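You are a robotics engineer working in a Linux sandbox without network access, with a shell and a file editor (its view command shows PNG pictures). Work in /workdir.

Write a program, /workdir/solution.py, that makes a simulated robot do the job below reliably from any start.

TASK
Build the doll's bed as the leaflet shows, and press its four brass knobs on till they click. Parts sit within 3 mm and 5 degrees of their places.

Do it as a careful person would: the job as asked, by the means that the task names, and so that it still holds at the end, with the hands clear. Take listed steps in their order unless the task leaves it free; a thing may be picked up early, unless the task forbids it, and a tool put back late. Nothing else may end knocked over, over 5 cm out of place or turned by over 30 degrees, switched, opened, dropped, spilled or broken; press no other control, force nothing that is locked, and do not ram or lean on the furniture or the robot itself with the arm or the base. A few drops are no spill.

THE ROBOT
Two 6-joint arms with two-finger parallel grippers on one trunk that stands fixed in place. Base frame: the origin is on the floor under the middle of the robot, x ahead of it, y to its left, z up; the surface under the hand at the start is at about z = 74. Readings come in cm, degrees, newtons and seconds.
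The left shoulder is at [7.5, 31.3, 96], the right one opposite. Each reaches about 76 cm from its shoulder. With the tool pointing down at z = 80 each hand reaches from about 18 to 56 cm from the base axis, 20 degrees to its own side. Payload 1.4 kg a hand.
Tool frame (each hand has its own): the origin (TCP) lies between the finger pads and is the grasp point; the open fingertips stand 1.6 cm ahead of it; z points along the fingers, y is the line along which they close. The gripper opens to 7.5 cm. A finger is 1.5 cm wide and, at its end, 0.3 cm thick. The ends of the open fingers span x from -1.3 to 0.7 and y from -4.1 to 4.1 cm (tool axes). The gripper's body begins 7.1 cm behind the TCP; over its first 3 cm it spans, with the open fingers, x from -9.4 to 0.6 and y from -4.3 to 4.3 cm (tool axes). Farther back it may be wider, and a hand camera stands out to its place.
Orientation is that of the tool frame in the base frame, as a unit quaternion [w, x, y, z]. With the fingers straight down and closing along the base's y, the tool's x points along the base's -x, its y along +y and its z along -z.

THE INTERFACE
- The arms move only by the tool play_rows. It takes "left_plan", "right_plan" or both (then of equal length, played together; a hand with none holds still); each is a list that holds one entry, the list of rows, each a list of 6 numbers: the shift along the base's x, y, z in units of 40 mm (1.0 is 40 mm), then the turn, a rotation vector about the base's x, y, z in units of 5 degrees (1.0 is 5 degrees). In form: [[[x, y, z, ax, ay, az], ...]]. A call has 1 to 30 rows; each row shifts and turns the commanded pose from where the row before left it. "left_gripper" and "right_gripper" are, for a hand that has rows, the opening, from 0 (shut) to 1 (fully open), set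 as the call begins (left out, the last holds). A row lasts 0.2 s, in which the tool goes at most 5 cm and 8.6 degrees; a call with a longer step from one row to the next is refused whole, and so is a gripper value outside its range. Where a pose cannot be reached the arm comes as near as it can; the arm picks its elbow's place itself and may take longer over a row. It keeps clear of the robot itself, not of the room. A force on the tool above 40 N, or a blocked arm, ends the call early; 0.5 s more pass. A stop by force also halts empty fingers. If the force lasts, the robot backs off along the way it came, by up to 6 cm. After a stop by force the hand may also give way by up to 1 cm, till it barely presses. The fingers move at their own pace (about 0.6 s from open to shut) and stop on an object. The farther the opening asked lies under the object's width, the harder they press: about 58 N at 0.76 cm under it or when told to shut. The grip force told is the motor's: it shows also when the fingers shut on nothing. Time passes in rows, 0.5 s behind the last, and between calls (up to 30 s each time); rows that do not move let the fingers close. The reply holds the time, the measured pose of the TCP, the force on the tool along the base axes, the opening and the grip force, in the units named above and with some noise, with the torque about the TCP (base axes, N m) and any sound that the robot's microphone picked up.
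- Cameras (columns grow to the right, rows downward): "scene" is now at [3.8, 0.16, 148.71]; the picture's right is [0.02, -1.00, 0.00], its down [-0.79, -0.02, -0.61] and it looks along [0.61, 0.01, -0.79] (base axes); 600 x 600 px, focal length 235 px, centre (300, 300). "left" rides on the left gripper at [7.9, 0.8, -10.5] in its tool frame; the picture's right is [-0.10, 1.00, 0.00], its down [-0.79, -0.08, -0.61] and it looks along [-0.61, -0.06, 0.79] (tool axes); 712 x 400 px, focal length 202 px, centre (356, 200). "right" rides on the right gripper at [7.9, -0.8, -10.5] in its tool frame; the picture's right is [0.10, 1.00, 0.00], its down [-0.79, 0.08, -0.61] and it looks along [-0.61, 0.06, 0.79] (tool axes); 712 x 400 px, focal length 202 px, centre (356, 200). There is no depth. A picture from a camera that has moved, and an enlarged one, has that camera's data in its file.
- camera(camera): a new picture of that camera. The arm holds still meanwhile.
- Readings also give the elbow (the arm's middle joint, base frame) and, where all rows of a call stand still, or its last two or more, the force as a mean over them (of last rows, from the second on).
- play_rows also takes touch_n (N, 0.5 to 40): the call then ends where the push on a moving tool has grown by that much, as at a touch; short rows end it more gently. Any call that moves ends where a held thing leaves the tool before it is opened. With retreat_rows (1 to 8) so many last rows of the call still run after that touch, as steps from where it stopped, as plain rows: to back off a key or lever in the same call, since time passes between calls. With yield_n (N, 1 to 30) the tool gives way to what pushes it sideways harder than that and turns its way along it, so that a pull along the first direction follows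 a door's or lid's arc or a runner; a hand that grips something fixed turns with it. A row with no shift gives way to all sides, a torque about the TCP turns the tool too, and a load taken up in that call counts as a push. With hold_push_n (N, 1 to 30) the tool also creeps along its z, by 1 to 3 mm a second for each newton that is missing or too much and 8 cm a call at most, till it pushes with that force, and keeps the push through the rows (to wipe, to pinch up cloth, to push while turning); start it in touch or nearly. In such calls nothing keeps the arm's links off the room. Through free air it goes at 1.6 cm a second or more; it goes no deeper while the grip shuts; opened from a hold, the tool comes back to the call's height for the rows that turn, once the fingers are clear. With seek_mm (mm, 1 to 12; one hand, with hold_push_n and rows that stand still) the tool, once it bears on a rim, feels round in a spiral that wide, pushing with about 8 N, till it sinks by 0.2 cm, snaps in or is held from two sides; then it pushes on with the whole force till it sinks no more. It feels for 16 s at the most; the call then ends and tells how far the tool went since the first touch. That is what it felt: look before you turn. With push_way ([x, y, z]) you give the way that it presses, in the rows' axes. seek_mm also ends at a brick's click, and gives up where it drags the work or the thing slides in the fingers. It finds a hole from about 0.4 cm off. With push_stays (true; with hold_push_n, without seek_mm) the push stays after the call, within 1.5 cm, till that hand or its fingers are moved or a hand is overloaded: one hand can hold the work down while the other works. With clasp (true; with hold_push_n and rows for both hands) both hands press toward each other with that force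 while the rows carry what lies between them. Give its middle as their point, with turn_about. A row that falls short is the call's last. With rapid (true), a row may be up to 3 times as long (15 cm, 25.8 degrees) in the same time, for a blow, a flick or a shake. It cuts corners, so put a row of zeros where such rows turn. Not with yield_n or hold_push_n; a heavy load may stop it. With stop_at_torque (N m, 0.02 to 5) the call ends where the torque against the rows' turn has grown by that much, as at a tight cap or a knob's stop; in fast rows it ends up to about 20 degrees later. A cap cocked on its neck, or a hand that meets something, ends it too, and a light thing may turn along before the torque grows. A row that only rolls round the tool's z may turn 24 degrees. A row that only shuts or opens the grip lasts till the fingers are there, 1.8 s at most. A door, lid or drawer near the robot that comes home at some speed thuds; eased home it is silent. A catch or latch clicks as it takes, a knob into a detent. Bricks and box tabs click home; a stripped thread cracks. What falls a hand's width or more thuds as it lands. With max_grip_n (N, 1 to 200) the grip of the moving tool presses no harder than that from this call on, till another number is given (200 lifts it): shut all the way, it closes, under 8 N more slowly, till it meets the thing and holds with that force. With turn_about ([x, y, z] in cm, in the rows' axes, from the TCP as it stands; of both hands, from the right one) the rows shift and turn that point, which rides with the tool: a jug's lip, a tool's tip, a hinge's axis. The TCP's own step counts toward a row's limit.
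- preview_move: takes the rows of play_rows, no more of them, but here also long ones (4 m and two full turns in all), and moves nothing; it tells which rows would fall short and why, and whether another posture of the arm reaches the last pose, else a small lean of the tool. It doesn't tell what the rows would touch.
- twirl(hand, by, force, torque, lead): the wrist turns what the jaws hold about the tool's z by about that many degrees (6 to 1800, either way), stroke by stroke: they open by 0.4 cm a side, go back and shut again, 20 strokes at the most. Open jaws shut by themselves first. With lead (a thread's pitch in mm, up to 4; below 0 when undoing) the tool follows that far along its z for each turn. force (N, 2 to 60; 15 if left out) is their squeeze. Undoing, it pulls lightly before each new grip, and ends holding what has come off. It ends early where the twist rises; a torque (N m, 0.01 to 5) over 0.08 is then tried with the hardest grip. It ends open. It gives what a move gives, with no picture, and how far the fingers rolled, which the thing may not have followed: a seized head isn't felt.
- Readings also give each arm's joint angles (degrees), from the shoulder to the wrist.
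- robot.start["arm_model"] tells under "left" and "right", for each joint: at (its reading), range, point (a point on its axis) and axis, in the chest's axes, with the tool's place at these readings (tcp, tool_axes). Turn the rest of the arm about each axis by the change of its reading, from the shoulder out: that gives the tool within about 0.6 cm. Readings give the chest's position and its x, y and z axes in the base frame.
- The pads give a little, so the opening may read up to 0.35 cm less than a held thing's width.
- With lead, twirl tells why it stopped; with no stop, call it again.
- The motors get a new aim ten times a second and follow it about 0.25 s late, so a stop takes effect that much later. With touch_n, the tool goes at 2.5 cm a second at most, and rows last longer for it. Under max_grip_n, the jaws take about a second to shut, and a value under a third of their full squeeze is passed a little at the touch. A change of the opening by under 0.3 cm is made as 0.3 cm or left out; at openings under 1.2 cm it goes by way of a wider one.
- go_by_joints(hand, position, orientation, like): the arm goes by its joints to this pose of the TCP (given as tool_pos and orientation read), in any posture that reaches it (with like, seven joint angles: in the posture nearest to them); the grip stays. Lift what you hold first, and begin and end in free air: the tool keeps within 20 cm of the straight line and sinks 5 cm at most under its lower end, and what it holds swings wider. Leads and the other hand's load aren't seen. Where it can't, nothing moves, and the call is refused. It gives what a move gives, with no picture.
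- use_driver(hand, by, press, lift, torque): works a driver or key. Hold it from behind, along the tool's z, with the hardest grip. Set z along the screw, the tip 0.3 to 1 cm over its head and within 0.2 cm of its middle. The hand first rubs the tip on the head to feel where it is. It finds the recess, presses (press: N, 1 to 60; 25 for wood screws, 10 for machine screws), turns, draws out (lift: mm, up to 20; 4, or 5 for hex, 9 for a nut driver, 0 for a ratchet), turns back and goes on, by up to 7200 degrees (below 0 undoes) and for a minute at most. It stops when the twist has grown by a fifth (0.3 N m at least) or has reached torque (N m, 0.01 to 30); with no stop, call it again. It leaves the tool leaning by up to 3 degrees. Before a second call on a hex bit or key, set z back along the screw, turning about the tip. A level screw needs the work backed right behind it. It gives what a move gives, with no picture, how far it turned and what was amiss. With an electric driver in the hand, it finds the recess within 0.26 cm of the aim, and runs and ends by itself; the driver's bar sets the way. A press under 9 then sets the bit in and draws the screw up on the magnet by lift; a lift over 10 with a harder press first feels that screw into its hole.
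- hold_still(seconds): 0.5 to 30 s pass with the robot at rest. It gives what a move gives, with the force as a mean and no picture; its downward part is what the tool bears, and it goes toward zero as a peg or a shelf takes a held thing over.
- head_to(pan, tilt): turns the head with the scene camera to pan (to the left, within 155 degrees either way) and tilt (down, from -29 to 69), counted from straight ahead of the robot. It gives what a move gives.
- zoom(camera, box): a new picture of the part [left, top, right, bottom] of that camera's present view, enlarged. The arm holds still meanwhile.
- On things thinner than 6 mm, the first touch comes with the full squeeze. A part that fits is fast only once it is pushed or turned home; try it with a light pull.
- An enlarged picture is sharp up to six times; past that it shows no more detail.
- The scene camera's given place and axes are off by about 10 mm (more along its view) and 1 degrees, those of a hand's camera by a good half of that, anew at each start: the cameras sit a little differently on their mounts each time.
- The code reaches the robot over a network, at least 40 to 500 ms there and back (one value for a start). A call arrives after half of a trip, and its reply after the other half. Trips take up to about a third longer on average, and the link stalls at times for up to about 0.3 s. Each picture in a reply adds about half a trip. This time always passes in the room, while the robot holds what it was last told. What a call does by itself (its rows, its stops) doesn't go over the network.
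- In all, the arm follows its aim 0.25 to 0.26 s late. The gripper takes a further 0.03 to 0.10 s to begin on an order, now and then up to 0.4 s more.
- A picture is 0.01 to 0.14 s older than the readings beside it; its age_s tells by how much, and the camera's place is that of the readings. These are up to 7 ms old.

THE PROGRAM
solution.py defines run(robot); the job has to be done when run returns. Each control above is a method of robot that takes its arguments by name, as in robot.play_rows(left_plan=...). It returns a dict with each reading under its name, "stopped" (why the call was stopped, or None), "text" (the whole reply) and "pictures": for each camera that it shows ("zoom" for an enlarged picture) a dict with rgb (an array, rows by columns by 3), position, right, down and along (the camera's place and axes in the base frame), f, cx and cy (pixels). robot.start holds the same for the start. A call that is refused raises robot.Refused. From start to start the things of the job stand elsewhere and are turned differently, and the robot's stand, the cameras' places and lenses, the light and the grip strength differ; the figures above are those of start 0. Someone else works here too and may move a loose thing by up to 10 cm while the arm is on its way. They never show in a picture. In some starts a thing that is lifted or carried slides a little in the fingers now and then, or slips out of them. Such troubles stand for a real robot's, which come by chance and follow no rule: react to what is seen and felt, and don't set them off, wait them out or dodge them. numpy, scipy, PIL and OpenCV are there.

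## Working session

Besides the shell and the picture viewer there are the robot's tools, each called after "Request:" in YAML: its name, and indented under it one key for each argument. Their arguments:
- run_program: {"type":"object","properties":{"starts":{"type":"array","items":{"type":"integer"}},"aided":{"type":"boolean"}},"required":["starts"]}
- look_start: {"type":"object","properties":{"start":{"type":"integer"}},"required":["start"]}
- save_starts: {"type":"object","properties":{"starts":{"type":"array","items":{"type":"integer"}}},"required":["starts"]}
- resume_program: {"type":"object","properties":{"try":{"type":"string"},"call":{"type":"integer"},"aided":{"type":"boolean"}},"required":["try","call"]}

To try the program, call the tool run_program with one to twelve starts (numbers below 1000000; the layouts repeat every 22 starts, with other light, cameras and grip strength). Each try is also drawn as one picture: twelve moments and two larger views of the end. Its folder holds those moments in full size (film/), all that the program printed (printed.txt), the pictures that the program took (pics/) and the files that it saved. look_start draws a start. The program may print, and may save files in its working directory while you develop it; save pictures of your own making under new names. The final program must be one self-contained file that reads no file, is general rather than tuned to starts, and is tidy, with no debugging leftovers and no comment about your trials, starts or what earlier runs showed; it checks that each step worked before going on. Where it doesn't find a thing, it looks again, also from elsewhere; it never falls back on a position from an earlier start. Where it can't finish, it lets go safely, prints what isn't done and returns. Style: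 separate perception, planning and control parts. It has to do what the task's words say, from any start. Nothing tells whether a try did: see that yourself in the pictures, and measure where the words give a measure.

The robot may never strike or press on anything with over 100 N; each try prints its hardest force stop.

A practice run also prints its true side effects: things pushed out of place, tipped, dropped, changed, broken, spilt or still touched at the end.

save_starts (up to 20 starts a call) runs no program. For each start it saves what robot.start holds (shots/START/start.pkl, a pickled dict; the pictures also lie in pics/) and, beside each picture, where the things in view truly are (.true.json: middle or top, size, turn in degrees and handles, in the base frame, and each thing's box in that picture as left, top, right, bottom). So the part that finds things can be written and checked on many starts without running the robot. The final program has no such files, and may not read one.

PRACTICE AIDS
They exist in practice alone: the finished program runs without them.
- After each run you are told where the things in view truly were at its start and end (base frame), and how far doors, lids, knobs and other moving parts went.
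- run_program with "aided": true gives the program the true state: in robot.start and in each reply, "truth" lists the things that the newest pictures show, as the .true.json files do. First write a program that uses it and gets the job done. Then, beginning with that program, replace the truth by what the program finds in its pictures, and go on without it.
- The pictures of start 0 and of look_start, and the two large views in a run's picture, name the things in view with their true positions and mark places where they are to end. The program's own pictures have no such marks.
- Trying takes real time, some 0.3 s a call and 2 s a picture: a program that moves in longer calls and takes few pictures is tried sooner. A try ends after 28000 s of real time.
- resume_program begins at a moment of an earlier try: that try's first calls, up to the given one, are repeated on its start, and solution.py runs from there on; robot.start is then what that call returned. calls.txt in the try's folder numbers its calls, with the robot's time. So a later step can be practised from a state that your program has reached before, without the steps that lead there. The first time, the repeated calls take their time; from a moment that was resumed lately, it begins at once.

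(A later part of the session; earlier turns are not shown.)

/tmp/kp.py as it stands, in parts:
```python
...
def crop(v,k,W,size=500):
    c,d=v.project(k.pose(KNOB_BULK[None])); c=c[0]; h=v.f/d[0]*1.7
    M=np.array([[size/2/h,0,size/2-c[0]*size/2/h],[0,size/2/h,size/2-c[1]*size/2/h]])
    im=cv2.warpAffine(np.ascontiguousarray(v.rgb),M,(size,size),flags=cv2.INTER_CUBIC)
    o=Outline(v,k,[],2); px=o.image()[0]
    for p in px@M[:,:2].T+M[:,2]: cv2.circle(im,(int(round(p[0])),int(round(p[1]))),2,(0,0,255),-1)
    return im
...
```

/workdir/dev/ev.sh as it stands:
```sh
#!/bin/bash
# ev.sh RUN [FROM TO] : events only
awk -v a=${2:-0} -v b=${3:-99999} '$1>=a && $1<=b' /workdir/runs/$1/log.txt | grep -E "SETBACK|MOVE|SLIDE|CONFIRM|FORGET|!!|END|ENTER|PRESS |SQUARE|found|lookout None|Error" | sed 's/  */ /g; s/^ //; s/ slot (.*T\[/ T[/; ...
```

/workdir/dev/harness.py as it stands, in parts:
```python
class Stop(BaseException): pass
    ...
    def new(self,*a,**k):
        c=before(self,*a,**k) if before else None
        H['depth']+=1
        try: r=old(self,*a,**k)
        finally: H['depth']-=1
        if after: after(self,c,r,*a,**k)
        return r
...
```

```bash
cd /workdir; cat src/f_grasps.py
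```

```text
# ======================================================================================
# Planning: grasps, and the places of the parts in the bed
# ======================================================================================

class Grasp:
    """The tool's pose in a part's frame, and the part's width between the fingers.

    In a rough grasp the tool comes to another pose, `approach`, and the part turns as it is gripped.
    """

    def __init__(self, local, width, cost, approach=None, span=None):
        self.local, self.width, self.cost, self.rough = local, width, cost, approach is not None
        self.approach, self.span = approach or local, span or width


def leaning(lean, yaw=0):
    """Tool axes that point down; a lean above zero lowers the camera's side."""
    return rot(EZ, yaw) @ rot(EY, 180 - lean)


def pinch(point, R, pad=(-0.3, 0, 0.5)):
    """The tool pose that brings a spot between the pads to a point."""
    return Pose(point - R @ pad, R)


def bar_grasps(section, alongs, leans, foot, reach, yaws=(0,)):
    """Grasps from above on a bar along x; the fingers end `foot` over its underside."""
    y0, y1, z0 = section
    for along, lean, yaw in itertools.product(alongs, leans, yaws):
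        tool = pinch(np.array([along, (y0 + y1) / 2, 0]), leaning(lean, yaw), (-0.2, 0, 0.9))
        z, front, back = FINGER_CUTS[:3, :3].T
        lowest = tool(np.c_[np.r_[front, back], np.zeros(6), np.r_[z, z]])[:, 2].min()
        yield Grasp(tool.shifted(EZ * (z0 + foot - lowest)), y1 - y0, (lean / 45) ** 2 + (along / reach) ** 2)


def knob_grasps(pad, cost):
    """Grasps across a knob's ball from all round, `pad` ahead of the tool's origin."""
    return [Grasp(pinch(np.zeros(3), leaning(lean), (-0.1, 0, pad)), 2.2, cost + 0.3 * (lean / 90) ** 2)
            for lean in range(-180, 180, 15)]


def grasps_of(kind, roll=0, foot=None):
    """The grasps on a part; for slats and rails, those from the side that lies on top."""
    solid, leans = SOLIDS[kind], (-30, -15, 0, 15, 30, 42)
    if kind in BARS:
        lying = Pose(R=rot(EX, roll))
        corners = lying(solid.corners)
        section = corners[:, 1].min(), corners[:, 1].max(), corners[:, 2].min()
        alongs = (0, -2, 2, -3.6, 3.6) if kind == "slat" else (0, -2.4, 2.4, -5, 5, -7.2, 7.2)
        foot = foot or (0.8 if np.ptp(corners[:, 2]) > 1.8 else 0.35)
        upright = bar_grasps(section, alongs, leans, foot, solid.high[0] / 2, (0, 180) if roll % 180 else (0,))
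        return [Grasp(lying.inv @ grasp.local, grasp.width, grasp.cost) for grasp in upright]
    if kind == "knob":
        return knob_grasps(1.0, 0)
    if family(kind) == "panel":
        shoulder, top, _ = PANELS[kind]
        return [Grasp(pinch(np.array([x, 0, shoulder + (top - shoulder) * np.sqrt(1 - (x / ARCH_HALF) ** 2) - 1.0]),
                            leaning(lean)), 0.6, (lean / 60) ** 2 + (x / 6) ** 2)
                for x in (0, -2, 2, -4, 4) for lean in (-45, -30, -15, 0, 15, 30, 42, 52, 62, 72, 82)]
    post = np.array([-8.5, 0, POST_TOP[kind.split()[0]] - 1.4])
    return [*bar_grasps((-0.6, 0.6, BAR_BOTTOM), (0, 2.5), leans, 1.4, 6),
            *(Grasp(pinch(post, leaning(lean, yaw)), 2.2, 1 + (lean / 45) ** 2)
              for yaw in (0, 90, 180, 270) for lean in (-60, -45, -30, -15, 0, 15, 30, 45, 60))]


def rough_grasps(kind, roll):
    """Grasps askew or shallow, for parts that lie too far off or too close to something for a square one."""
    grasps = []
    if kind == "knob":
        grasps += knob_grasps(1.3, 2)
        for twist, half, lean, pad in itertools.product(range(30, 151, 30), (0, 180), (-15, 0, 15, 30), (1.05, 1.3)):
            tool = pinch(KNOB_BULK / 2, leaning(90) @ rot(EZ, twist + half) @ rot(EY, -lean), (-0.1, 0, pad))
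            grasps.append(Grasp(tool, 2.8, 3 + (lean / 45) ** 2 + 8 * (pad - 1.05), tool, 3.2))
    elif kind in BARS:
        grasps += [Grasp(grasp.local, grasp.width, 2 + 3 * grasp.cost)
                   for grasp in grasps_of(kind, roll, BOARD_THICK + 0.25)]
        up = rot(EX, roll)[2]
        for grasp, (twist, slant) in itertools.product(grasps_of(kind, roll), (
                (0, 10), (0, -10), (0, 20), (0, -20), (20, 0), (-20, 0), (35, 0), (-35, 0), (35, 10), (-35, 10),
                (35, -10), (-35, -10))):
            tool = grasp.local.turned(rot(up, twist) @ rot(EX, slant), grasp.local((-0.2, 0, 0.9)))
            span = grasp.width + abs(twist) / 14
            grasps.append(Grasp(grasp.local, grasp.width, grasp.cost + 1 + abs(twist) / 12 + abs(slant) / 6,
                                tool.shifted(up * abs(slant) * span * 0.006), span))
    return grasps


def pressing_grasps():
    """Deep grasps on an upright knob; at a slight lean the push goes through the wrist."""
    return [Grasp(pinch(np.zeros(3), leaning(lean), (-0.3, 0, 0.7)), 2.2, ((lean - 10) / 12) ** 2)
            for lean in (0, 5, 10, 15, 20, 27, 35)]


def shunting_grasps(hitch):
    """Sets of grasps about the top of a rail's tooth, the most useful set first.

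    The fingertips stand beside the rail near the hitch to push across, and in the slats' slots to push along.
    """
    leans, teeth = (-30, -15, 0, 15, 30, 42), np.array([-0.5, 0.5]) * SLAT_PITCH
    for share in (3, 1) if hitch and hitch.axis else ():
        upright = bar_grasps((-0.6, 0.6, SLOT_FLOOR), [share * teeth[hitch.joint]], leans, -0.4, 9, (0, 180))
        yield [Grasp(grasp.local.turned(rot(EX, slant), EZ * SLOT_FLOOR), grasp.width + abs(slant) / 80,
                     grasp.cost + abs(slant) / 12) for grasp in upright for slant in (0, -10, 10, -20, 20)]
    yield list(bar_grasps((-TOOTH / 2, TOOTH / 2, SLOT_FLOOR), teeth, leans[:-1], 0.2, 9, (90, 270)))


def flat_on_pads(local):
    """The nearest pose, in the tool frame, in which a plate lies flat between the pads."""
    normal = local.R[:, 1] * np.sign(local.R[1, 1])
    R = swing(normal, EY)
    return Pose(R @ local.p * (1, 0, 1), R @ local.R)


def symmetries(kind):
    """Turns under which a part looks the same, each with a cost; the tall end best keeps its facing."""
    return [(Pose(R=rot(EZ, yaw)), 4.0 * (kind == "tall end" and yaw > 0))
            for yaw in range(0, 360, 15 if kind == "knob" else 180)]


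def nearest_twin(kind, pose, to):
    """The pose among a part's symmetric ones that is turned least from another."""
    if kind == "knob":
        return Pose(pose.p, swing(to.R[:, 2], pose.R[:, 2]) @ to.R)
    return min((pose @ turn for turn, _ in symmetries(kind)), key=lambda twin: twin.gap_to(to)[1])


def spanning(a, b):
    """The level pose midway between two points, with x from the first to the second."""
    return flat_pose(*(a + b) / 2, np.degrees(np.arctan2(b[1] - a[1], b[0] - a[0])))


# Heights over its seat at which a part could first touch the bed, and at which it enters its joint.
TOP = {"tall end": 0.0, "short end": 0.0, "rail": 3.0, "slat": 1.2, "knob": PEG_HEIGHT,
       "tall panel": POST_TOP["tall"] - PANEL_Z, "short panel": POST_TOP["short"] - PANEL_Z}
ENTRY = {**TOP, "rail": 2.8, "slat": 0.6}
HOVER = {kind: height + 2.2 for kind, height in TOP.items()}

# How far the corners of a part that counts as seated may be off, along its axes.
SEATED = {"tall end": (1.0, 1.0, 0.3), "short end": (0.8, 0.3, 0.3), "rail": (0.3, 0.35, 0.35),
          "slat": (0.3, 0.3, 0.35), "knob": (0.4, 0.4, 0.55), **dict.fromkeys(PANELS, (0.4, 0.45, 0.4))}


def key_points(*rows):
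    """Rows of a point and its tolerances along the same axes; a point off the middle has a twin."""
    rows = np.array([(*point, *tolerance) for point, tolerance in rows], float)
    return np.vstack([rows, (rows * (-1, -1, 1, 1, 1, 1))[rows[:, :2].any(1)]])


# What counts in lining up: the points that meet the joint, and one above them for the tilt.
FINGER_KEYS = key_points(((0, 1.5, 0.8), (0.2, 0.16, 0.18)), ((0, 0, -8), (0.6, 0.4, 9)))
JOINT_KEYS = {"tall end": key_points(((RAIL_X, 0, 0), (0.3, 0.08, 0.12)), ((0, 0, 7), (9, 0.2, 9))),
              "short end": key_points(((RAIL_X, 0, 0), (0.07, 0.06, 0.12)), ((0, 0, 7), (9, 0.15, 9))),
              "rail": key_points(((END_SPACING / 2, 0, 0), (0.09, 0.1, 0.17)), ((0, 0, 3), (9, 0.15, 9))),
              "slat": key_points(((5.1, 0, 0), (0.11, 0.1, 0.2)), ((0, 0, 3), (9, 0.17, 9))),
              "knob": key_points(((0, 0, -KNOB_MIDDLE), (0.05, 0.05, 0.17)), ((0, 0, 3), (0.25, 0.25, 9))),
              **{kind: key_points(((7.8, 0, 0), (0.1, 0.04, 0.18)), ((0, 0, 10), (9, 0.3, 9))) for kind in PANELS}}


def joint_points(kind, pose):
    """The points at which a part at this pose meets its joint."""
    keys = JOINT_KEYS[kind]
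    return pose(keys[keys[:, 5] < 1, :3])


class Slot:
    """One place in the bed: a point of the part that carries it, or the span between those of two."""

    def __init__(self, name, kind, supports, offset):
        self.name, self.kind, self.supports, self.offset = name, kind, supports, offset
        self.part = None
        self.top, self.entry, self.hover = TOP[kind], ENTRY[kind], HOVER[kind]

    @property
    def actual(self):
        return self.pose if self.part is None else self.part.pose

    @property
    def bearings(self):
        return [support.actual @ self.offset for support in self.supports] or [self.offset]

    @property
    def pose(self):
        bearings = self.bearings
        return bearings[0] if len(bearings) == 1 else spanning(*(bearing.p for bearing in bearings))

    @property
    def gate(self):
        """The pose on its way down at which the part enters its joint."""
        return self.pose.shifted(EZ * self.entry)

    def gap_to(self, pose):
        return nearest_twin(self.kind, self.pose, pose).gap_to(pose)

    def vacate(self):
        part, self.part = self.part, None
        part.slot = None
        part.set_loose(part.pose)

    def stances(self, pose):
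        """The ways in which a part that was let go at about this pose may rest here."""
        return [nearest_twin(self.kind, self.pose, pose)]

    def guides(self, pose):
        """Whether a part at this pose lies in the slot, but has yet to be slid home."""
        return False

    def holds(self, pose):
        """Whether a part at this pose sits in the slot."""
        seat, corners = nearest_twin(self.kind, self.pose, pose), SOLIDS[self.kind].box()
        return bool(np.all(np.abs((pose(corners) - seat(corners)) @ seat.R) < SEATED[self.kind]))


Hitch = collections.namedtuple("Hitch", "joint axis side")


class RailSlot(Slot):
    """A rail may ride on an end's bar, till it is shunted along or across to where their notches meet."""

    RIDE = NOTCH_FLOOR - RAIL_Z

    def __init__(self, *arguments):
        super().__init__(*arguments)
        self.shunts = collections.Counter()

    @property
    def gate(self):
        """The rail aims at the short end, which is the lighter one to take along to the right spacing."""
        return Pose(self.bearings[0].p, self.pose.R) @ Pose((END_SPACING / 2, 0, self.entry))

    def upright(self, pose):
        """A rail's pose with the seat's facing, and turned about its teeth till it has no roll."""
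        pose = nearest_twin(self.kind, pose, self.pose)
        return pose.turned(swing(pose.R[:, 1], unit(cross(EZ, pose.R[:, 0]))), pose(EZ * SLOT_FLOOR))

    def _offsets(self, pose):
        """How far a rail's joints with the short and the tall end are from their seats."""
        joints = joint_points(self.kind, self.upright(pose))[::-1]
        return (joints - [bearing.p for bearing in self.bearings]) @ self.pose.R

    def stances(self, pose):
        offsets, stances = self._offsets(pose), [Pose()]
        for rides in np.array([(0, 1), (1, 0), (1, 1)]):
            short, tall = np.c_[np.full(2, offsets[:, 0].mean()), rides * offsets[:, 1], rides * self.RIDE]
            stances.append(Pose((short + tall) / 2, swing(EX, unit(tall - short + EX * END_SPACING))))
        return [nearest_twin(self.kind, self.pose @ stance, pose) for stance in stances]

    def guides(self, pose):
        return pose.tilt < 30 and bool(np.all(np.abs(self._offsets(pose) - EZ * self.RIDE / 2) < (2.5, 1.0, 1.2)))

    def hitch(self, pose, axes=(0, 1)):
        """How a rail is most likely off on the first bar that it rides on, or None; bevels guide it across."""
        wedged = abs(pose.R[2, 1]) > 0.12
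        for joint, offset in enumerate(self._offsets(pose)):
            if offset[2] > (0.5 if wedged else self.RIDE - 0.35):
                return max((Hitch(joint, axis, side) for axis in axes for side in (-1, 1)),
                           key=lambda way: way.side * offset[way.axis] - 0.08 * way.axis - 0.15 * self.shunts[way])
        return None

    def shunt(self, pose, hitch):
        """The shift that takes a rail from a hitch to a little past its seat; counts as a try."""
        self.shunts[hitch] += 1
        off = hitch.side * self._offsets(pose)[hitch.joint, hitch.axis]
        return -hitch.side * np.clip(off + 0.3, 0.3, 0.6) * self.pose.R[:, hitch.axis]


def skew(slot):
    """How far the part in a slot stands to one side of it."""
    return slot.pose.inv(slot.part.pose.p)[0]


def level_with_slot(part):
    """Where a part of the bed that was shifted comes down again."""
    return flat_pose(*part.pose.p[:2], part.slot.pose.p[2], part.pose.yaw)


def holder_slot(kind, pose):
    """The place in the holder from which a panel was taken."""
    slot = Slot("holder", kind, [], flat_pose(*pose.p, pose.yaw))
    slot.top = slot.entry = SOLIDS["holder"].high[2] - HOLDER_FLOOR
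    slot.hover = slot.top + 2.2
    return slot


def bed_slots(site):
    """The slots in the leaflet's order, for a bed about a site whose y points to the tall end."""
    tall = Slot("tall end", "tall end", [], site @ Pose(EY * END_SPACING / 2))
    short = Slot("short end", "short end", [tall], Pose(-EY * END_SPACING))
    ends = {"tall": tall, "short": short}
    rails = [RailSlot(f"{side} rail", "rail", [short, tall], Pose((x, 0, RAIL_Z)))
             for side, x in (("far", RAIL_X), ("near", -RAIL_X))]
    slats = [Slot(f"slat {k + 3}", "slat", rails[::-1], Pose((k * SLAT_PITCH, 0, SLAT_Z - RAIL_Z)))
             for k in (2, -2, 1, -1, 0)]
    panels = [Slot(f"{name} panel", f"{name} panel", [end], Pose(EZ * PANEL_Z)) for name, end in ends.items()]
    knobs = [Slot(f"{side} knob of the {name} end", "knob", [end], Pose((x, 0, POST_TOP[name] + KNOB_MIDDLE)))
             for side, x in (("far", PEG_X), ("near", -PEG_X)) for name, end in ends.items()]
    return [tall, short] + rails + slats + panels + knobs
```

```bash
cd /workdir; bash dev/ev.sh 045_start138 0 140 900 | head -20; bash dev/ev.sh 045_start139 0 60 900 | head; cat dev/rp.py; ls runs/045_start138 runs/045_start138/film; cat src/d_find.py | sed -n 1,330p
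```

```text
8 found ['tall end(55.8,18.3 y-0.1)', 'short end(52.3,1.5 y45.9)', 'tall panel(48.1,-31.1,75.5 y179.9)', 'short panel(48.1,-26.1,75.5 y-0.2)', 'slat(39.5,40.9 y89.7)', 'slat(45.8,24.9 y7.9)', 'slat(48.4,47.8 y118.5)', 'slat(55.1,40.8 y89.8)', 'slat(29.3,14.5,74.3 y90.5 t4.4)', 'rail(47.2,30.0 y-0.1)', 'rail(60.1,49.3,74.8 y89.4 t3.1)', 'knob(29.4,-32.8,74.8 y38.1 t88.9)', 'knob(31.0,-21.2 y-93.8 t91.7)', 'knob(34.1,-14.1,76.0 y0.6 t89.7)', 'knob(47.9,-10.0,76.0 y167.3 t89.2)']
17 MOVE slat (29.4,14.7,74.3 y92.0 t4.4) -> park (34.0,40.9,75.1 y87.1) left cost 6.2 lean 11
41 MOVE knob (34.2,-14.0,76.0 y2.5 t89.7) -> park (34.9,-27.7,76.2 y31.9 t90.0) right cost 4.1 lean 1
53 MOVE knob (48.2,-10.0,76.0 y161.8 t89.2) -> park (38.3,-20.2,76.2 y104.6 t90.0) right cost 6.9 rough True lean 1
66 MOVE tall end (56.0,18.8 y0.2) -> tall end (41.1,16.3 y-0.1) left cost 1.4 lean 15
96 CONFIRM True tall end (41.4,16.3 y-0.3) slot (41.1,16.3 y-0.1) 
96 MOVE short end (52.4,1.4 y45.9) -> short end (41.3,-10.6 y-0.3) right cost 1.5 lean 15
131 CONFIRM True short end (41.3,-10.5 y-0.5) slot (41.2,-10.5 y-0.4) 
131 MOVE rail (47.2,30.0 y0.1) -> far rail (47.2,2.9,79.3 y-90.2) left cost 2.2 lean 30
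8 found ['tall end(55.0,14.5 y-0.0)', 'short end(49.0,-20.4 y-0.0)', 'tall panel(47.5,-34.9,75.5 y-179.9)', 'short panel(47.4,-29.9,75.5 y-0.0)', 'slat(33.1,5.9 y62.7)', 'slat(34.9,40.3,74.7 y63.5 t6.0)', 'slat(41.7,20.5 y3.4)', 'slat(54.3,37.1 y90.0)', 'slat(62.2,38.8 y93.0)', 'rail(50.2,-2.7 y49.0)', 'rail(50.7,25.9 y7.2)', 'knob(27.8,-42.2,75.1 y-42.2 t88.0)', 'knob(28.3,-19.4,74.4 y-78.3 t92.0)', 'knob(36.3,-13.3,76.0 y116.6 t84.9)', 'knob(50.0,-46.7,75.1 y74.8 t89.3)']
17 MOVE slat (33.1,5.9 y62.6) -> park (41.2,35.8,75.1 y57.0) left cost 3.2 lean 15
32 MOVE knob (36.3,-13.1,76.0 y113.7 t84.9) -> park (32.9,-35.9,76.2 y172.8 t90.0) right cost 3.4 lean 5
48 MOVE tall end (55.1,14.7 y-0.7) -> tall end (40.3,8.0 y-0.0) left cost 1.4 lean 15
import sys; sys.path.insert(0,'/workdir/dev')
from env import *
exec(open('/workdir/dev/state.py').read())
class Run:
    def __init__(s,name):
        s.d='/workdir/runs/'+name; s.st=pickle.load(open(s.d+'/start.pkl','rb')); s.R=records(s.d); s.job=Job(FakeRobot(s.st)); s.W=s.job.world
        s.files=[f for f in sorted(glob.glob(s.d+'/pics/*.png'),key=lambda f:int(os.path.basename(f).split('_')[0])) if not os.path.basename(f).startswith('000')]
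        s.cams={'scene':s.W.scene,**{a.side:a.camera for a in s.W.arms}}; s.fits={r['k']:r for r in s.R if r['t']=='fit'}
    def view(s,cam,i,meta=None): return View({**load_pic(s.files[i]),**(meta or {})},s.cams[cam])
    def at(s,k,when='before'):
        r=s.fits[k]; restore(s.job,r[when]); W=s.W; arm={a.side:a for a in W.arms}.get(r['arm'])
        return [s.view(*v) for v in r['views'] if v[1] is not None],arm,{(W.bed if t=='bed' else W.parts[t]):b for t,b in r['suspects'].items() if t is not None and when=='before'}
    def draw(s,V,scale=1): return [overlay(v,s.W.things+[s.W.board],s.W.screens,4,scale) for v in V]
if __name__=='__main__':
    r=Run(sys.argv[1]); ims=[]
    for k in sys.argv[2:]:
        k,*sel=k.split(':'); V,a,S=r.at(int(k.rstrip('b')),'before' if k[-1]=='b' else 'after'); ims+=r.draw([V[int(i)] for i in sel] if sel else V)
    sheet(ims,2 if len(ims)!=3 else 3,'/tmp/l.png')
runs/045_start138:
calls.txt
film
film.png
log.txt
pics
printed.txt
rec.pkl
solution.py
start.pkl

runs/045_start138/film:
00_0s.png
01_52s.png
02_104s.png
03_182s.png
04_290s.png
05_445s.png
06_618s.png
07_789s.png
08_980s.png
09_1169s.png
10_1303s.png
11_1447s.png


# ======================================================================================
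# Perception: finding the board and the loose parts
# ======================================================================================

def camera_pose(picture):
    u, _, vt = np.linalg.svd(np.c_[picture["right"], picture["down"], picture["along"]])
    return Pose(picture["position"], u @ vt)


def ramp(value, low, high):
    return np.clip((value - low) / (high - low), 0, 1)


def green_view(picture, camera):
    """A view that shows only what is green."""
    red, green, blue = np.moveaxis(View(picture, camera).smooth, 2, 0)
    shade = 60 + 120 * ramp(green - red, -0.08, 0.04) * (green > blue - 0.1)
    return View({**picture, "rgb": np.dstack([shade] * 3).astype(np.uint8)}, camera)


def guess_board(green, level):
    """Where a rectangle of the board's size covers the most green."""
    xs, ys = np.arange(10, 105, 0.5), np.arange(-95, 95, 0.5)
    grid = np.stack(np.broadcast_arrays(xs[:, None], ys, level), -1)
    felt = cv2.remap(green.rgb[..., 0], green.project(grid)[0].astype(np.float32), None, cv2.INTER_LINEAR)
    felt = ramp(felt.astype(np.float32), 60, 180)
    span = np.arange(-52, 52.1, 0.5)
    offsets = np.stack(np.broadcast_arrays(span[:, None], span, 0), -1)
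    guesses = []
    for yaw in np.arange(-30, 30.1, 1.5):
        outside = np.max(np.abs(offsets @ rot(EZ, yaw))[..., :2] - BOARD_HALF, -1)
        kernel = (outside < 0) - 2.0 * ((outside > 0) & (outside < 3))
        score = cv2.filter2D(felt, -1, kernel, borderType=cv2.BORDER_CONSTANT)
        i, j = np.unravel_index(score.argmax(), score.shape)
        guesses.append((score[i, j], flat_pose(xs[i], ys[j], level, yaw)))
    return max(guesses, key=first)[1]


def mosaic(pictures, camera):
    """One view made of enlargements of the same camera, the first of them at the back."""
    f = max(picture["f"] for picture in pictures[1:])
    spans = [(np.array([(0, 0), picture["rgb"].shape[1::-1]]) - (picture["cx"], picture["cy"]))
             * f / picture["f"] for picture in pictures]
    low, high = np.min(spans[1:], (0, 1)), np.max(spans[1:], (0, 1))
    size = np.ceil(high - low).astype(int)
    rgb = np.zeros((size[1], size[0], 3), np.uint8)
    for picture, span in zip(pictures, spans):
        scale = f / picture["f"]
        warp = np.c_[scale * np.eye(2), span[0] - low + (scale - 1) / 2]
        cv2.warpAffine(picture["rgb"], warp, tuple(size), rgb, cv2.INTER_LINEAR, cv2.BORDER_TRANSPARENT)
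    return View({"rgb": rgb, "f": f, "cx": -low[0], "cy": -low[1]}, camera)


class Part(Frame):
    """A thing of the job, with the uncertainty of its pose in its parent's axes."""

    def __init__(self, kind, pose):
        super().__init__(pose, None, SOLIDS[kind])
        self.kind, self.family, self.slot = kind, family(kind), None
        self.set_loose(pose)

    def set_loose(self, pose, leeway=1.0):
        """Takes the part as lying by itself at a pose."""
        self.place(pose)
        self.doubt = on_table(0.12, 7 / self.solid.radius) * leeway

    @property
    def middle(self):
        return self.pose(self.solid.centre)

    def corners(self, margin=0.0):
        return self.pose(self.solid.box(margin))


def floor_at(board, x, y):
    """Height of what lies under places: the felt, or the table beside it."""
    local = board.pose.inv(np.stack(np.broadcast_arrays(x, y, 0.0), -1))
    return board.pose.p[2] - BOARD_THICK * np.any(np.abs(local[..., :2]) > BOARD_HALF, -1)


def on_edge(kind, pose, board):
    """Whether a part lies across the board's edge, where it may tilt."""
    return kind in ("slat", "rail", "knob") and np.ptp(floor_at(board, *pose(SOLIDS[kind].box())[:, :2].T)) > 0


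def bedded(kind, pose, board):
    """The pose near this one in which a slat or rail lies lowest on the board's edge and the table."""
    solid = SOLIDS[kind]
    level = resting(kind, rot(EZ, pose.yaw) @ rot(EX, nearest_roll(kind, pose)), *pose(solid.centre)[:2], 0)
    points, middle = level(solid.points[::5]), level(solid.centre)
    rows, sunk = np.c_[points[:, :2] - middle[:2], np.ones(len(points))], floor_at(board, *points[:, :2].T) - points[:, 2]
    *slope, rise = optimize.linprog(EZ, -rows, -sunk, bounds=[(-0.4, 0.4), (-0.4, 0.4), (None, None)]).x
    return level.turned(swing(EZ, unit(EZ - (*slope, 0))), middle).shifted(EZ * rise)


def looseness(kind, pose, tilting=False):
    """How a resting part may differ from a rough guess."""
    if kind == "knob":
        tilt = 12 if tilting or pose.tilt > 120 else 3
        return freedom((0.4, 0.4, 0.3 * tilting), (tilt, tilt, 15))
    turn = np.radians(45 / SOLIDS[kind].radius)
    along = np.diag([1.1, 0.5, 0.4 * tilting, 0.05 * tilting, 0.6 * turn * tilting, turn])
    return np.kron(np.eye(2), rot(EZ, pose.yaw)) @ along[:, along.any(0)]


class Finder:
    """Finds parts in one view: by colour and contrast first, then by fitting their edges."""

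    NEUTRAL = 0.4
    SURE = 0.66

    def __init__(self, view, board, known, felt):
        self.view, self.board, self.known = view, board, list(known)
        self.colour = view.blurred(1.5)
        self.hidden = view.cover(self.known)
        red, green, blue = np.moveaxis(self.colour - felt.astype(np.float32), 2, 0)
        warm, yellow = red - green, green - blue
        self.materials = {"wood": ramp(warm, 0.16, 0.28) * ramp(warm, 0.85, 0.7),
                          "paint": ramp(green, 0.1, 0.35) * ramp(warm, 0.36, 0.27),
                          "heart": cv2.dilate(ramp(warm, 0.6, 0.8), np.ones((7, 7))),
                          "brass": ramp(yellow - 0.6 * warm, 0.08, 0.28) * ramp(warm, 0.1, 0.2)}

    def _at(self, image, points):
        pixels, depth = self.view.project(points)
        u, v = (np.clip(pixels[..., a] + 0.5, 0, self.view.size[a] - 1).astype(int) for a in (0, 1))
        inside = (depth > 1) & (u > 0) & (v > 0) & (u < self.view.size[0] - 1) & (v < self.view.size[1] - 1)
        return image[v, u], inside & (self.hidden[v, u] == 0)

    def _rest(self, kind, R, x, y):
        in_holder = family(kind) == "panel" and R[2, 2] > 0.7
        return resting(kind, R, x, y, floor_at(self.board, x, y) + HOLDER_FLOOR * in_holder)

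    @staticmethod
    def _probes(kind):
        """Points in a part, each with its material, and the line and girth that it has there."""
        if kind == "knob":
            return [(np.zeros(3), "brass", axis, np.full(3, 0.75))
                    for axis in (EX, EY, unit(EX + EY), unit(EX - EY))]
        if family(kind) == "panel":
            shoulder, _, tip = PANELS[kind]
            return [(EZ * (tip + 1.7), "heart", None, None)] + [
                (np.array([x, 0, z]), "paint", None, None)
                for x in (-6.5, 6.5, -3, 3) for z in (shoulder - 0.6, shoulder - 2)]
        probes = []
        for low, high in SOLIDS[kind].bulk:
            half, axis = (high - low) / 2, np.eye(3)[np.argmax(high - low)]
            for share in (0, -0.85, 0.85, -0.45, 0.45) if half.max() > 3 else ():
                probes.append(((low + high) / 2 + share * half * axis, "paint" if kind == "slat" else "wood",
                               axis, half * (1 - axis)))
        return sorted(probes, key=lambda probe: abs(probe[0][0]))

    def proposals(self, kind, roll, places):
        """Poses of a part that lies in this way over one of the places, the likeliest first."""
        solid, probes = SOLIDS[kind], self._probes(kind)
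        period = 360 if family(kind) in ("end", "panel") and roll else 180
        yaws = np.linspace(0, period, 1 if kind == "knob" else int(solid.high[0] * period / 32), endpoint=False)
        R = spin(2, yaws) @ rot(EX, roll)
        lying = self._rest(kind, rot(EX, roll), *self.board.pose.p[:2])
        height = lying(solid.centre)[2] - self.board.pose.p[2]
        middles = np.c_[places, floor_at(self.board, *places.T) + height]
        if roll == 0 or period == 180:
            like, shown = self._at(self.materials[probes[0][1]], middles + R[0] @ (probes[0][0] - solid.centre))
            middles = middles[(like > 0.3) | ~shown & self.view.shows(middles)]
        spot, turn = np.mgrid[:len(middles), :len(yaws)].reshape(2, -1)
        score = np.zeros(len(spot))
        for k, (point, material, axis, girth) in enumerate(probes):
            inner = middles[spot] + (R @ (point - solid.centre))[turn]
            like, shown = self._at(self.materials[material], inner)
            if axis is not None:
                across = unit(cross((R @ axis)[turn], inner - self.view.camera.pose.p))
                reach = np.abs(np.einsum("na,nab->nb", across, R[turn])) @ girth + 0.7
                colour, stands_out = self._at(self.colour, inner)[0], 0
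                for side in (-1, 1):
                    beside, free = self._at(self.colour, inner + side * across * reach[:, None])
                    contrast = ramp(np.linalg.norm(beside - colour, axis=1), 0.08, 0.4)
                    stands_out = stands_out + np.where(free, contrast, 0.7) / 2
                like = like * stands_out ** 2
            score += np.where(shown, like, self.NEUTRAL)
            keep = score > 0.07 + 0.38 * k
            spot, turn, score = spot[keep], turn[keep], score[keep]
        if kind in BARS:
            for beyond in (-1.2, -2.4, 1.2, 2.4):
                ends = middles[spot] + R[turn, :, 0] * (np.sign(beyond) * solid.high[0] + beyond)
                like, shown = self._at(self.materials[probes[0][1]], ends)
                score -= np.where(shown, like, self.NEUTRAL) * 0.25
        while len(score):
            best = np.argmax(score)
            yield self._rest(kind, R[turn[best]], *middles[spot[best], :2])
            near = np.linalg.norm(middles[spot] - middles[spot[best]], axis=1) < 2.0
            keep = ~(near & (np.abs(wrap(yaws[turn] - yaws[turn[best]], period)) < 15))
            spot, turn, score = spot[keep], turn[keep], score[keep]

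    def overlap(self, pose):
        """How well a knob's outline covers the brass about it."""
        pieces = [self.view.project(pose(piece))[0] for piece in SOLIDS["knob"].pieces]
        reach = 2.1 * self.view.f / self.view.project(pose.p)[1]
        corner, scale = self.view.project(pose.p)[0] - reach, 24 / reach
        warp = np.c_[scale * np.eye(2), -scale * corner]
        brass, hidden = (cv2.warpAffine(image, warp, (48, 48)) for image in (self.materials["brass"], self.hidden))
        brass = ndimage.binary_fill_holes(cv2.morphologyEx(brass, cv2.MORPH_CLOSE, np.ones((5, 5))) > 0.4)
        drawn = np.zeros((48, 48), np.uint8)
        for pixels in pieces:
            cv2.fillConvexPoly(drawn, cv2.convexHull(((pixels - corner) * scale * 16).astype(np.int32)), 1, shift=4)
        drawn, seen = drawn > 0, hidden == 0
        return np.sum(drawn & brass & seen) / (np.sum((drawn | brass) & seen) + 10)

    def weigh(self, kind, pose, search=True):
        """Fits a part from a rough guess; returns its merit and its pose."""
        body, tilting = Frame(pose, None, SOLIDS[kind]), on_edge(kind, pose, self.board)
        fit = Fit([self.view], [body], {body: looseness(kind, pose, tilting)}, self.known, 4 if kind == "knob" else 8)
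        starts = [fit.x]
        if search:
            fit.search(tries=700, most=120)
            starts.append(fit.x)
        fit.refine_best(starts, (6, 3))
        merit, pose = fit.quality() - 0.004 * fit.x @ fit.x, body.pose
        if kind == "knob":
            return 0.35 * merit + 0.65 * self.overlap(pose), pose
        if tilting and merit > 0.5:
            body.local = bedded(kind, pose, self.board)
            fit = Fit([self.view], [body], {body: looseness(kind, pose)}, self.known, 8).refine((8, 5, 3))
            pose = body.pose if fit.quality() > merit - 0.12 else pose
        return merit, pose

    @staticmethod
    def _likelihood(weighed):
        """A bar's merit, less a little if it lies on its side, and more if on its back."""
        merit, pose = weighed
        return merit - 0.06 * (pose.tilt / 180) ** 2

    def identify(self, kind, pose):
        """Tries each way in which the part could lie at about this pose; returns the best."""
        x, y, _ = middle = pose(SOLIDS[kind].centre)
        if kind in BARS:
            guesses = [self._rest(kind, rot(EZ, pose.yaw) @ rot(EX, roll), x, y) for roll in ROLLS[kind]]
            best = max((self.weigh(kind, guess) for guess in guesses), key=self._likelihood)
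            slides = np.arange(0.5, 3.1 if kind == "rail" else 1.6, 0.5)
            slid = [self.weigh(kind, best[1] @ Pose(EX * along), False) for along in np.r_[slides, -slides]]
            return max([best] + slid, key=first)
        if kind != "knob":
            return self.weigh(kind, pose)
        middle = self._brass_middle(middle)
        guesses, floor = [], self._floor_under_knob(middle)
        for roll, step in zip(ROLLS[kind], (20, 360, 120)):
            for yaw in range(0, 360, step):
                guess = resting(kind, rot(EZ, yaw) @ rot(EX, roll), x, y, floor)
                spot = self.view.on_level(middle, guess(KNOB_BULK)[2])
                guesses.append(guess.shifted(spot - guess(KNOB_BULK)))
        guesses.sort(key=lambda guess: -self.overlap(guess))
        return max((self.weigh(kind, guess, False) for guess in guesses[:8]), key=first)

    def _brass_middle(self, point):
        """The pixel in the middle of the patch of brass near a point."""
        pixel, depth = self.view.project(point)
        disc = np.mgrid[-10:11, -10:11].reshape(2, -1).T / 10
        disc = disc[np.sum(disc ** 2, 1) <= 1] * 2.0 * self.view.f / depth
        for _ in range(3):
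            brass = cv2.remap(self.materials["brass"], (pixel + disc)[None].astype(np.float32), None,
                              cv2.INTER_LINEAR)[0]
            pixel = pixel + brass @ disc / (brass.sum() + 1)
        return pixel

    def _floor_under_knob(self, pixel):
        """The level on which a knob that shows at a pixel can lie: the felt, or the table clear of the board."""
        levels = self.board.pose.p[2] - np.array([0, BOARD_THICK])
        spots = self.board.pose.inv([self.view.on_level(pixel, level + 1.1) for level in levels])
        return levels[int(np.sum(np.max(np.abs(spots[:, :2]) - BOARD_HALF, 1)) > 1)]

    def collides(self, kind, pose):
        """Whether a part at this pose would share its room with a known one."""
        balls = SOLIDS[kind].balls
        return any(np.mean(box_gaps(pose(balls[:, :3]), [other]) < 0.3 * balls[:, 3]) > 0.2
                   for other in self.known if isinstance(other, Part))

    def find(self, kind, count, places, rolls=None, patience=6):
        """Up to `count` parts of a kind over the places; they join the known bodies."""
        found = []
        for roll in rolls or ROLLS[family(kind)][:1]:
            misses = 0
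            for pose in self.proposals(kind, roll, places):
                if len(found) == count or misses > patience:
                    break
                if self.collides(kind, pose):
                    continue
                merit, pose = self.identify(kind, pose) if kind == "knob" else self.weigh(kind, pose)
                if merit > 0.35 and kind in BARS:
                    merit, pose = max((merit, pose), self.identify(kind, pose), key=first)
                if merit > self.SURE and not self.collides(kind, pose):
                    found.append(Part(kind, pose))
                    self.known.append(found[-1])
                    self.hidden |= self.view.cover(found[-1:])
                else:
                    misses += 1
        return found


def felt_colour(view, board):
    """The felt's log colour in a view, by which the other colours are judged."""
    spots = board.pose(np.mgrid[-16:17:2, -42:43:2, 0:1].reshape(3, -1).T)
    u, v = view.project(spots[view.shows(spots)])[0].astype(int).T
    colours = view.blurred(1.5)[v, u]
    return np.median(colours[np.argsort(colours[:, 0] - colours[:, 1])[:len(colours) // 2 + 1]], 0)
```

View /workdir/runs/045_start138/film.png

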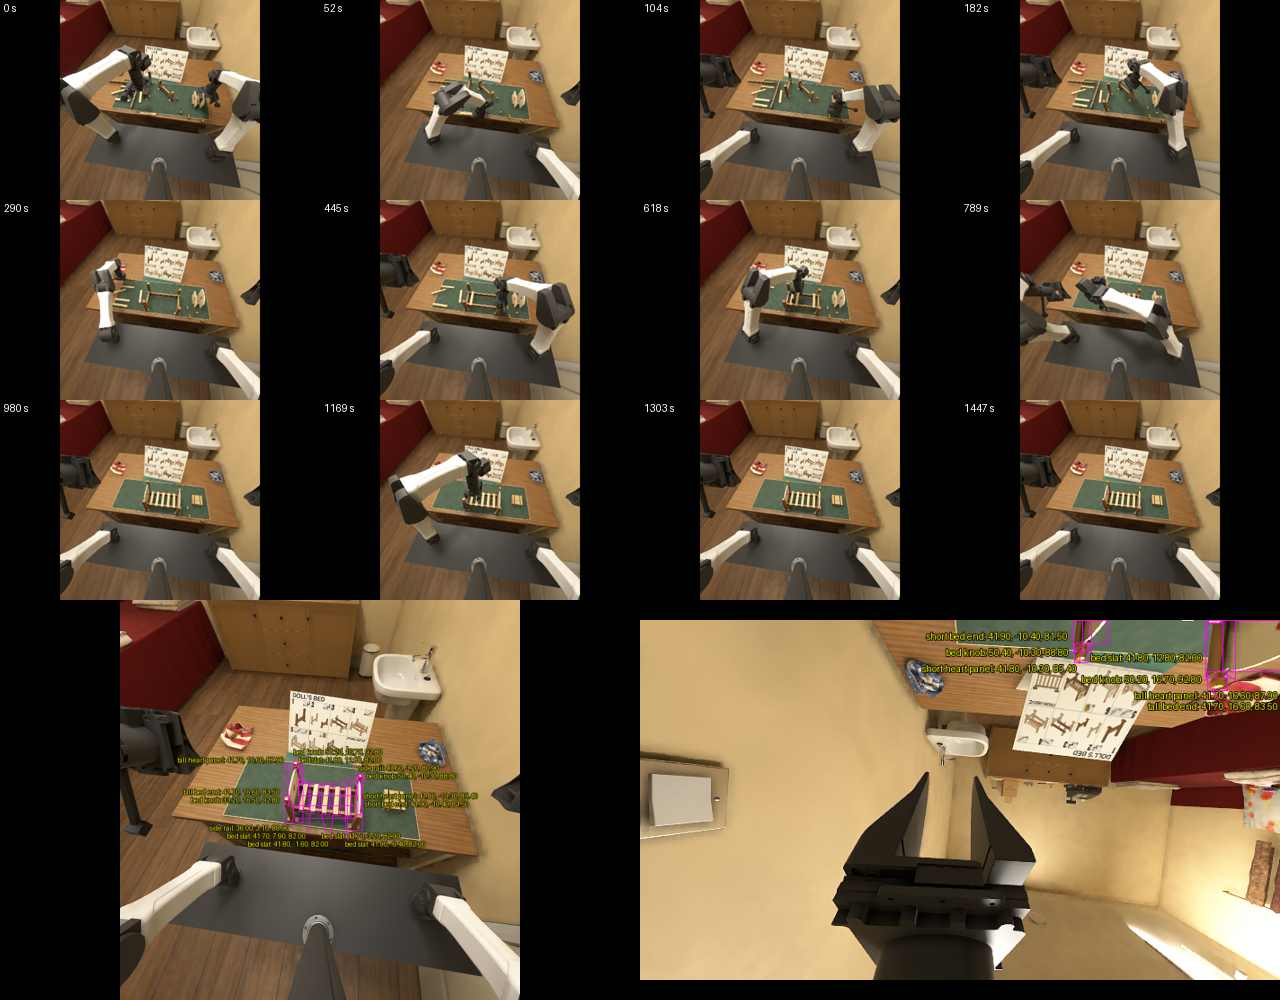

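```bash
cd /workdir; python - <<'E'
from PIL import Image, ImageDraw
import glob
fs=sorted(glob.glob('runs/045_start138/film/*.png'))
im=Image.open(fs[0]); print(im.size)
W,H=im.size
s=Image.new('RGB',(4*400,3*300))
for k,f in enumerate(fs):
    im=Image.open(f).convert('RGB'); w,h=im.size
    c=im.crop((int(w*.56),int(h*.49),int(w*.76),int(h*.64))).resize((400,300),Image.LANCZOS)
    ImageDraw.Draw(c).text((5,5),f.split('/')[-1],fill='yellow')
    s.paste(c,(k%4*400,k//4*300))
s.save('/tmp/l.png')
E
grep -a -n "knob" runs/045_start138/log.txt | cut -c1-200 | sed -n 1,60p
```

```text
(640, 400)
6:   8    8.2 found ['tall end(55.83,18.39,74.90 y-0.1 t0.0)', 'short end(52.37,1.56,74.90 y45.9 t0.0)', 'tall panel(48.16,-31.14,75.50 y179.9 t0.0)', 'short panel(48.17,-26.14,75.50 y-0.2 t0.0)', 'sl
52:  41   81.1   MOVE knob (34.20,-14.09,76.00 y2.5 t89.7) -> park (34.90,-27.79,76.20 y31.9 t90.0) right cost 4.1 rough False lean 1
56:  45   92.3    inspect True knob (34.28,-14.07,76.00 y2.1 t90.7) moved 0.09,1 
63:  50  100.7    FIT#8 v1 q0.89 | knob 0.21,1.3 q0.92/90 (35.32,-27.91,81.12 y-69.8 t90.7) | tool 0.26,0.4  0.4s
70:  53  106.2   MOVE knob (48.20,-10.03,76.00 y161.8 t89.2) -> park (38.33,-20.29,76.20 y104.6 t90.0) right cost 6.9 rough True lean 1
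73:  56  112.5    inspect True knob (48.14,-10.11,76.00 y161.3 t92.0) moved 0.09,3 
83:  63  126.7    FIT#10 v1 q0.86 | knob 0.48,8.6 q0.66/39 (38.06,-20.02,80.73 y179.8 t80.3) | tool 0.20,0.4  0.3s
106:  80  157.3     FIT#13 v3 q0.81 | bed 0.00,0.0 | tall end 0.04,0.1 q0.86/383 (40.47,16.67,75.43 y-0.1 t1.2) | tool 0.09,0.1 POOR ['knob(31.05,-21.27,74.97 y-93.6 t91.7)q0.33/80'] 1.1s
116:  87  163.5     FIT#14 v3 q0.82 | bed 0.00,0.0 | tall end 0.24,0.2 q0.86/379 (41.05,16.28,75.44 y-0.1 t0.6) | tool 0.06,0.1 POOR ['knob(31.05,-21.27,74.97 y-93.6 t91.7)q0.37/86'] 1.0s
413: 361  506.2      FIT#65 v4 q0.85 | bed 0.02,0.1 | slat 0.02,0.7 q0.94/237 (41.62,-6.53,81.31 y0.4 t1.1) | tool 0.04,0.1 | tool 0.01,0.0 | T(41.49,16.56,74.90 y-0.1 t0.0) S[ 0.15 -0.01] 0.1 POOR ['
734: 668  872.0      FIT#117 v4 q0.87 | bed 0.02,0.0 | short panel 0.05,1.0 q0.85/290 (41.47,-10.57,86.76 y-0.1 t2.8) | tool 0.01,0.0 | tool 0.04,0.1 | T(41.53,16.62,74.90 y0.4 t0.0) S[-0.09 -0.09] -0
744: 676  881.5  ---- fill far knob of the tall end
745: 676  881.5   MOVE knob (35.26,-27.97,76.00 y-14.1 t90.0) -> far knob of the tall end (50.08,16.69,93.16 y30.4 t0.0) right cost 1.5 rough False lean 30
750: 681  896.6    inspect True knob (35.31,-27.95,76.00 y-13.2 t93.8) moved 0.05,4 
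768: 696  922.1     FIT#121 v4 q0.87 | bed 0.32,0.2 | knob 0.10,4.7 q0.90/183 (50.13,17.11,96.34 y29.6 t5.9) | tool 0.12,0.4 | tool 0.09,0.3 | T(41.50,16.45,74.90 y0.5 t0.0) S[-0.12 -0.03] 0.2  1.3s
771: 701  925.7     FIT#122 v4 q0.89 | bed 0.01,0.0 | knob 0.08,2.0 q0.87/221 (50.43,16.78,94.69 y31.7 t0.7) | tool 0.04,0.1 | tool 0.22,0.3 | T(41.50,16.45,74.90 y0.5 t0.0) S[-0.09 -0.06] 0.2  1.3s
783: 711  934.6     FIT#123 v4 q0.89 | bed 0.01,0.0 | knob 0.00,2.7 q0.85/219 (50.00,16.73,94.32 y30.8 t0.9) | tool 0.02,0.1 | tool 0.20,0.3 | T(41.51,16.44,74.90 y0.4 t0.0) S[-0.08 -0.08] 0.1  1.3s
788: 716  937.6     FIT#124 v4 q0.89 | bed 0.01,0.0 | knob 0.02,2.2 q0.86/224 (50.09,16.60,94.30 y29.7 t1.6) | tool 0.03,0.1 | tool 0.02,0.1 | T(41.51,16.45,74.90 y0.5 t0.0) S[-0.1  -0.09] 0.1  1.3s
792: 721  940.7      FIT#125 v4 q0.91 | bed 0.01,0.1 | knob 0.02,3.3 q0.86/212 (50.04,16.52,93.34 y26.7 t3.2) | tool 0.02,0.0 | tool 0.03,0.1 | T(41.53,16.42,74.90 y0.4 t0.0) S[-0.14 -0.11] -0.1  1.4s
798: 727  945.4     FIT#126 v4 q0.90 | bed 0.02,0.1 | knob 0.12,1.7 q0.90/344 (50.02,16.47,93.27 y25.2 t0.7) | tool 0.03,0.0 | tool 0.06,0.0 | T(41.52,16.41,74.90 y0.4 t0.0) S[-0.11 -0.08] -0.0  1.2s
799: 727  945.4    CONFIRM True far knob of the tall end (50.02,16.47,93.27 y0.4 t0.7) slot (50.07,16.47,93.16 y0.4 t0.0) 
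800: 727  945.4 ---- press far knob of the tall end
826: 747  974.5  ---- fill far knob of the short end
827: 747  974.5   MOVE knob (38.45,-20.05,76.00 y-105.4 t90.0) -> far knob of the short end (50.16,-10.50,89.16 y-89.5 t0.0) right cost 1.2 rough False lean 30
831: 751  984.6    inspect True knob (38.50,-19.71,76.00 y-98.7 t89.5) moved 0.34,7 
843: 763 1004.9     FIT#131 v4 q0.89 | bed 0.10,0.3 | knob 0.10,2.0 q0.92/350 (50.26,-10.26,92.13 y-91.4 t1.7) | tool 0.06,0.4 | tool 0.21,0.1 | T(41.51,16.51,74.90 y0.3 t0.0) S[-0.04 -0.06] 0.2  1.9s
846: 768 1009.1     FIT#132 v4 q0.89 | bed 0.03,0.0 | knob 0.01,1.7 q0.91/349 (50.25,-10.49,91.01 y-93.3 t0.9) | tool 0.02,0.1 | tool 0.05,0.1 | T(41.51,16.52,74.90 y0.3 t0.0) S[-0.06 -0.05] 0.1  1.9s
852: 773 1012.7     FIT#133 v4 q0.90 | bed 0.02,0.0 | knob 0.01,4.2 q0.92/345 (50.28,-10.47,90.22 y-97.5 t0.4) | tool 0.03,0.1 | tool 0.03,0.1 | T(41.51,16.53,74.90 y0.3 t0.0) S[-0.07 -0.05] 0.1  2.0s
856: 778 1016.7      FIT#134 v4 q0.90 | bed 0.02,0.0 | knob 0.01,2.9 q0.91/363 (50.16,-10.44,89.48 y-100.4 t0.8) | tool 0.02,0.0 | tool 0.02,0.0 | T(41.52,16.54,74.90 y0.3 t0.0) S[-0.06 -0.06] 0.1  2.
862: 784 1022.0     FIT#135 v4 q0.89 | bed 0.02,0.0 | knob 0.08,0.7 q0.86/411 (50.12,-10.46,89.23 y-101.0 t0.3) | tool 0.02,0.1 | tool 0.05,0.1 | T(41.51,16.52,74.90 y0.3 t0.0) S[-0.06 -0.06] 0.1  2.2
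863: 784 1022.0    CONFIRM True far knob of the short end (50.12,-10.46,89.23 y0.4 t0.3) slot (50.16,-10.48,89.16 y0.4 t0.0) 
864: 784 1022.0 ---- press far knob of the short end
885: 801 1049.6  ---- fill near knob of the tall end
886: 801 1049.6   MOVE knob (29.45,-33.11,74.82 y51.2 t88.9) -> park (32.93,-34.56,76.20 y3.4 t90.0) right cost 9.7 rough True lean 12
889: 805 1056.4    inspect True knob (29.36,-32.85,75.08 y37.3 t89.6) moved 0.38,14 
910: 821 1082.3    FIT#139 v1 q0.90 | knob 0.23,18.6 q0.83/83 (32.88,-34.75,81.12 y77.4 t81.2) | tool 0.19,0.2  0.2s
916: 824 1088.4  ---- fill near knob of the tall end
917: 824 1088.4   MOVE knob (32.93,-34.56,76.00 y165.0 t90.0) -> near knob of the tall end (33.08,16.80,93.16 y45.2 t0.0) right cost 1.2 rough False lean 15
920: 827 1090.4    inspect True knob (32.38,-34.72,76.00 y167.5 t83.8) moved 0.57,7 
930: 834 1109.7    FIT#141 v1 q0.67 | tool 0.21,0.5 POOR ['knob(30.57,-21.58,74.97 y-87.3 t91.7)q0.31/68', 'slat(41.56,-6.95,81.18 y0.2 t0.0)q0.38/10'] 0.3s
933: 842 1109.7     FIT#143 v4 q0.83 | bed 0.02,0.2 | knob 0.18,1.5 q0.88/273 (35.98,17.01,98.19 y45.8 t1.4) | tool 0.09,0.3 | tool 0.16,0.7 | T(41.51,16.51,74.90 y0.6 t0.0) S[-0.19 -0.15] 0.3 POOR ['
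936: 847 1115.2     FIT#144 v4 q0.85 | bed 0.11,0.1 | knob 0.04,0.8 q0.91/303 (33.09,16.32,94.39 y46.4 t0.7) | tool 0.09,0.1 | tool 0.19,0.3 | T(41.53,16.56,74.90 y0.6 t0.0) S[-0.22 -0.04] 0.0 POOR ['
947: 856 1123.0     FIT#145 v4 q0.85 | bed 0.05,0.0 | knob 0.01,0.5 q0.90/300 (32.96,16.52,94.22 y46.9 t1.5) | tool 0.02,0.1 | tool 0.07,0.1 | T(41.55,16.56,74.90 y0.6 t0.0) S[-0.2  -0.03] 0.0 POOR ['
952: 861 1126.2     FIT#146 v4 q0.85 | bed 0.02,0.0 | knob 0.02,0.9 q0.90/303 (33.01,16.51,94.29 y46.2 t0.8) | tool 0.02,0.0 | tool 0.03,0.1 | T(41.55,16.55,74.90 y0.6 t0.0) S[-0.21 -0.03] -0.0 POOR [
956: 866 1129.5      FIT#147 v4 q0.86 | bed 0.03,0.0 | knob 0.03,3.0 q0.91/224 (33.04,16.53,93.27 y49.0 t0.7) | tool 0.02,0.0 | tool 0.07,0.1 | T(41.53,16.60,74.90 y0.7 t0.0) S[-0.19 -0.1 ] 0.1 POOR [
962: 872 1134.2     FIT#148 v4 q0.86 | bed 0.11,0.1 | knob 0.12,1.2 q0.90/267 (33.02,16.41,93.27 y48.5 t1.0) | tool 0.05,0.0 | tool 0.09,0.2 | T(41.54,16.49,74.90 y0.6 t0.0) S[-0.19 -0.09] 0.2 POOR ['
963: 872 1134.2    CONFIRM True near knob of the tall end (33.02,16.41,93.27 y0.6 t1.0) slot (32.99,16.40,93.16 y0.6 t0.0) 
964: 872 1134.2 ---- press near knob of the tall end
985: 888 1159.6  FIT#150 v3 q0.85 | bed 0.02,0.0 | tool 0.03,0.1 | T(41.55,16.50,74.90 y0.6 t0.0) S[-0.18 -0.08] -0.1 POOR ['knob(30.57,-21.58,74.97 y-87.3 t91.7)q0.30/57'] 1.1s
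986: 888 1159.6  ---- fill near knob of the short end
987: 888 1159.6   FORGET knob (30.57,-21.58,74.97 y-87.3 t91.7)
1003: 903 1191.1   SETBACK no knob was within reach
1008: 908 1194.8  ---- fill near knob of the short end
1024: 923 1227.0   SETBACK no knob was within reach
1029: 928 1230.8  ---- fill near knob of the short end
1046: 944 1263.4   SETBACK no knob was within reach
1051: 949 1267.2  ---- fill near knob of the short end
1067: 964 1298.7   SETBACK no knob was within reach
1073: 970 1303.3  ---- fill near knob of the short end
1089: 985 1335.3   SETBACK no knob was within reach
```

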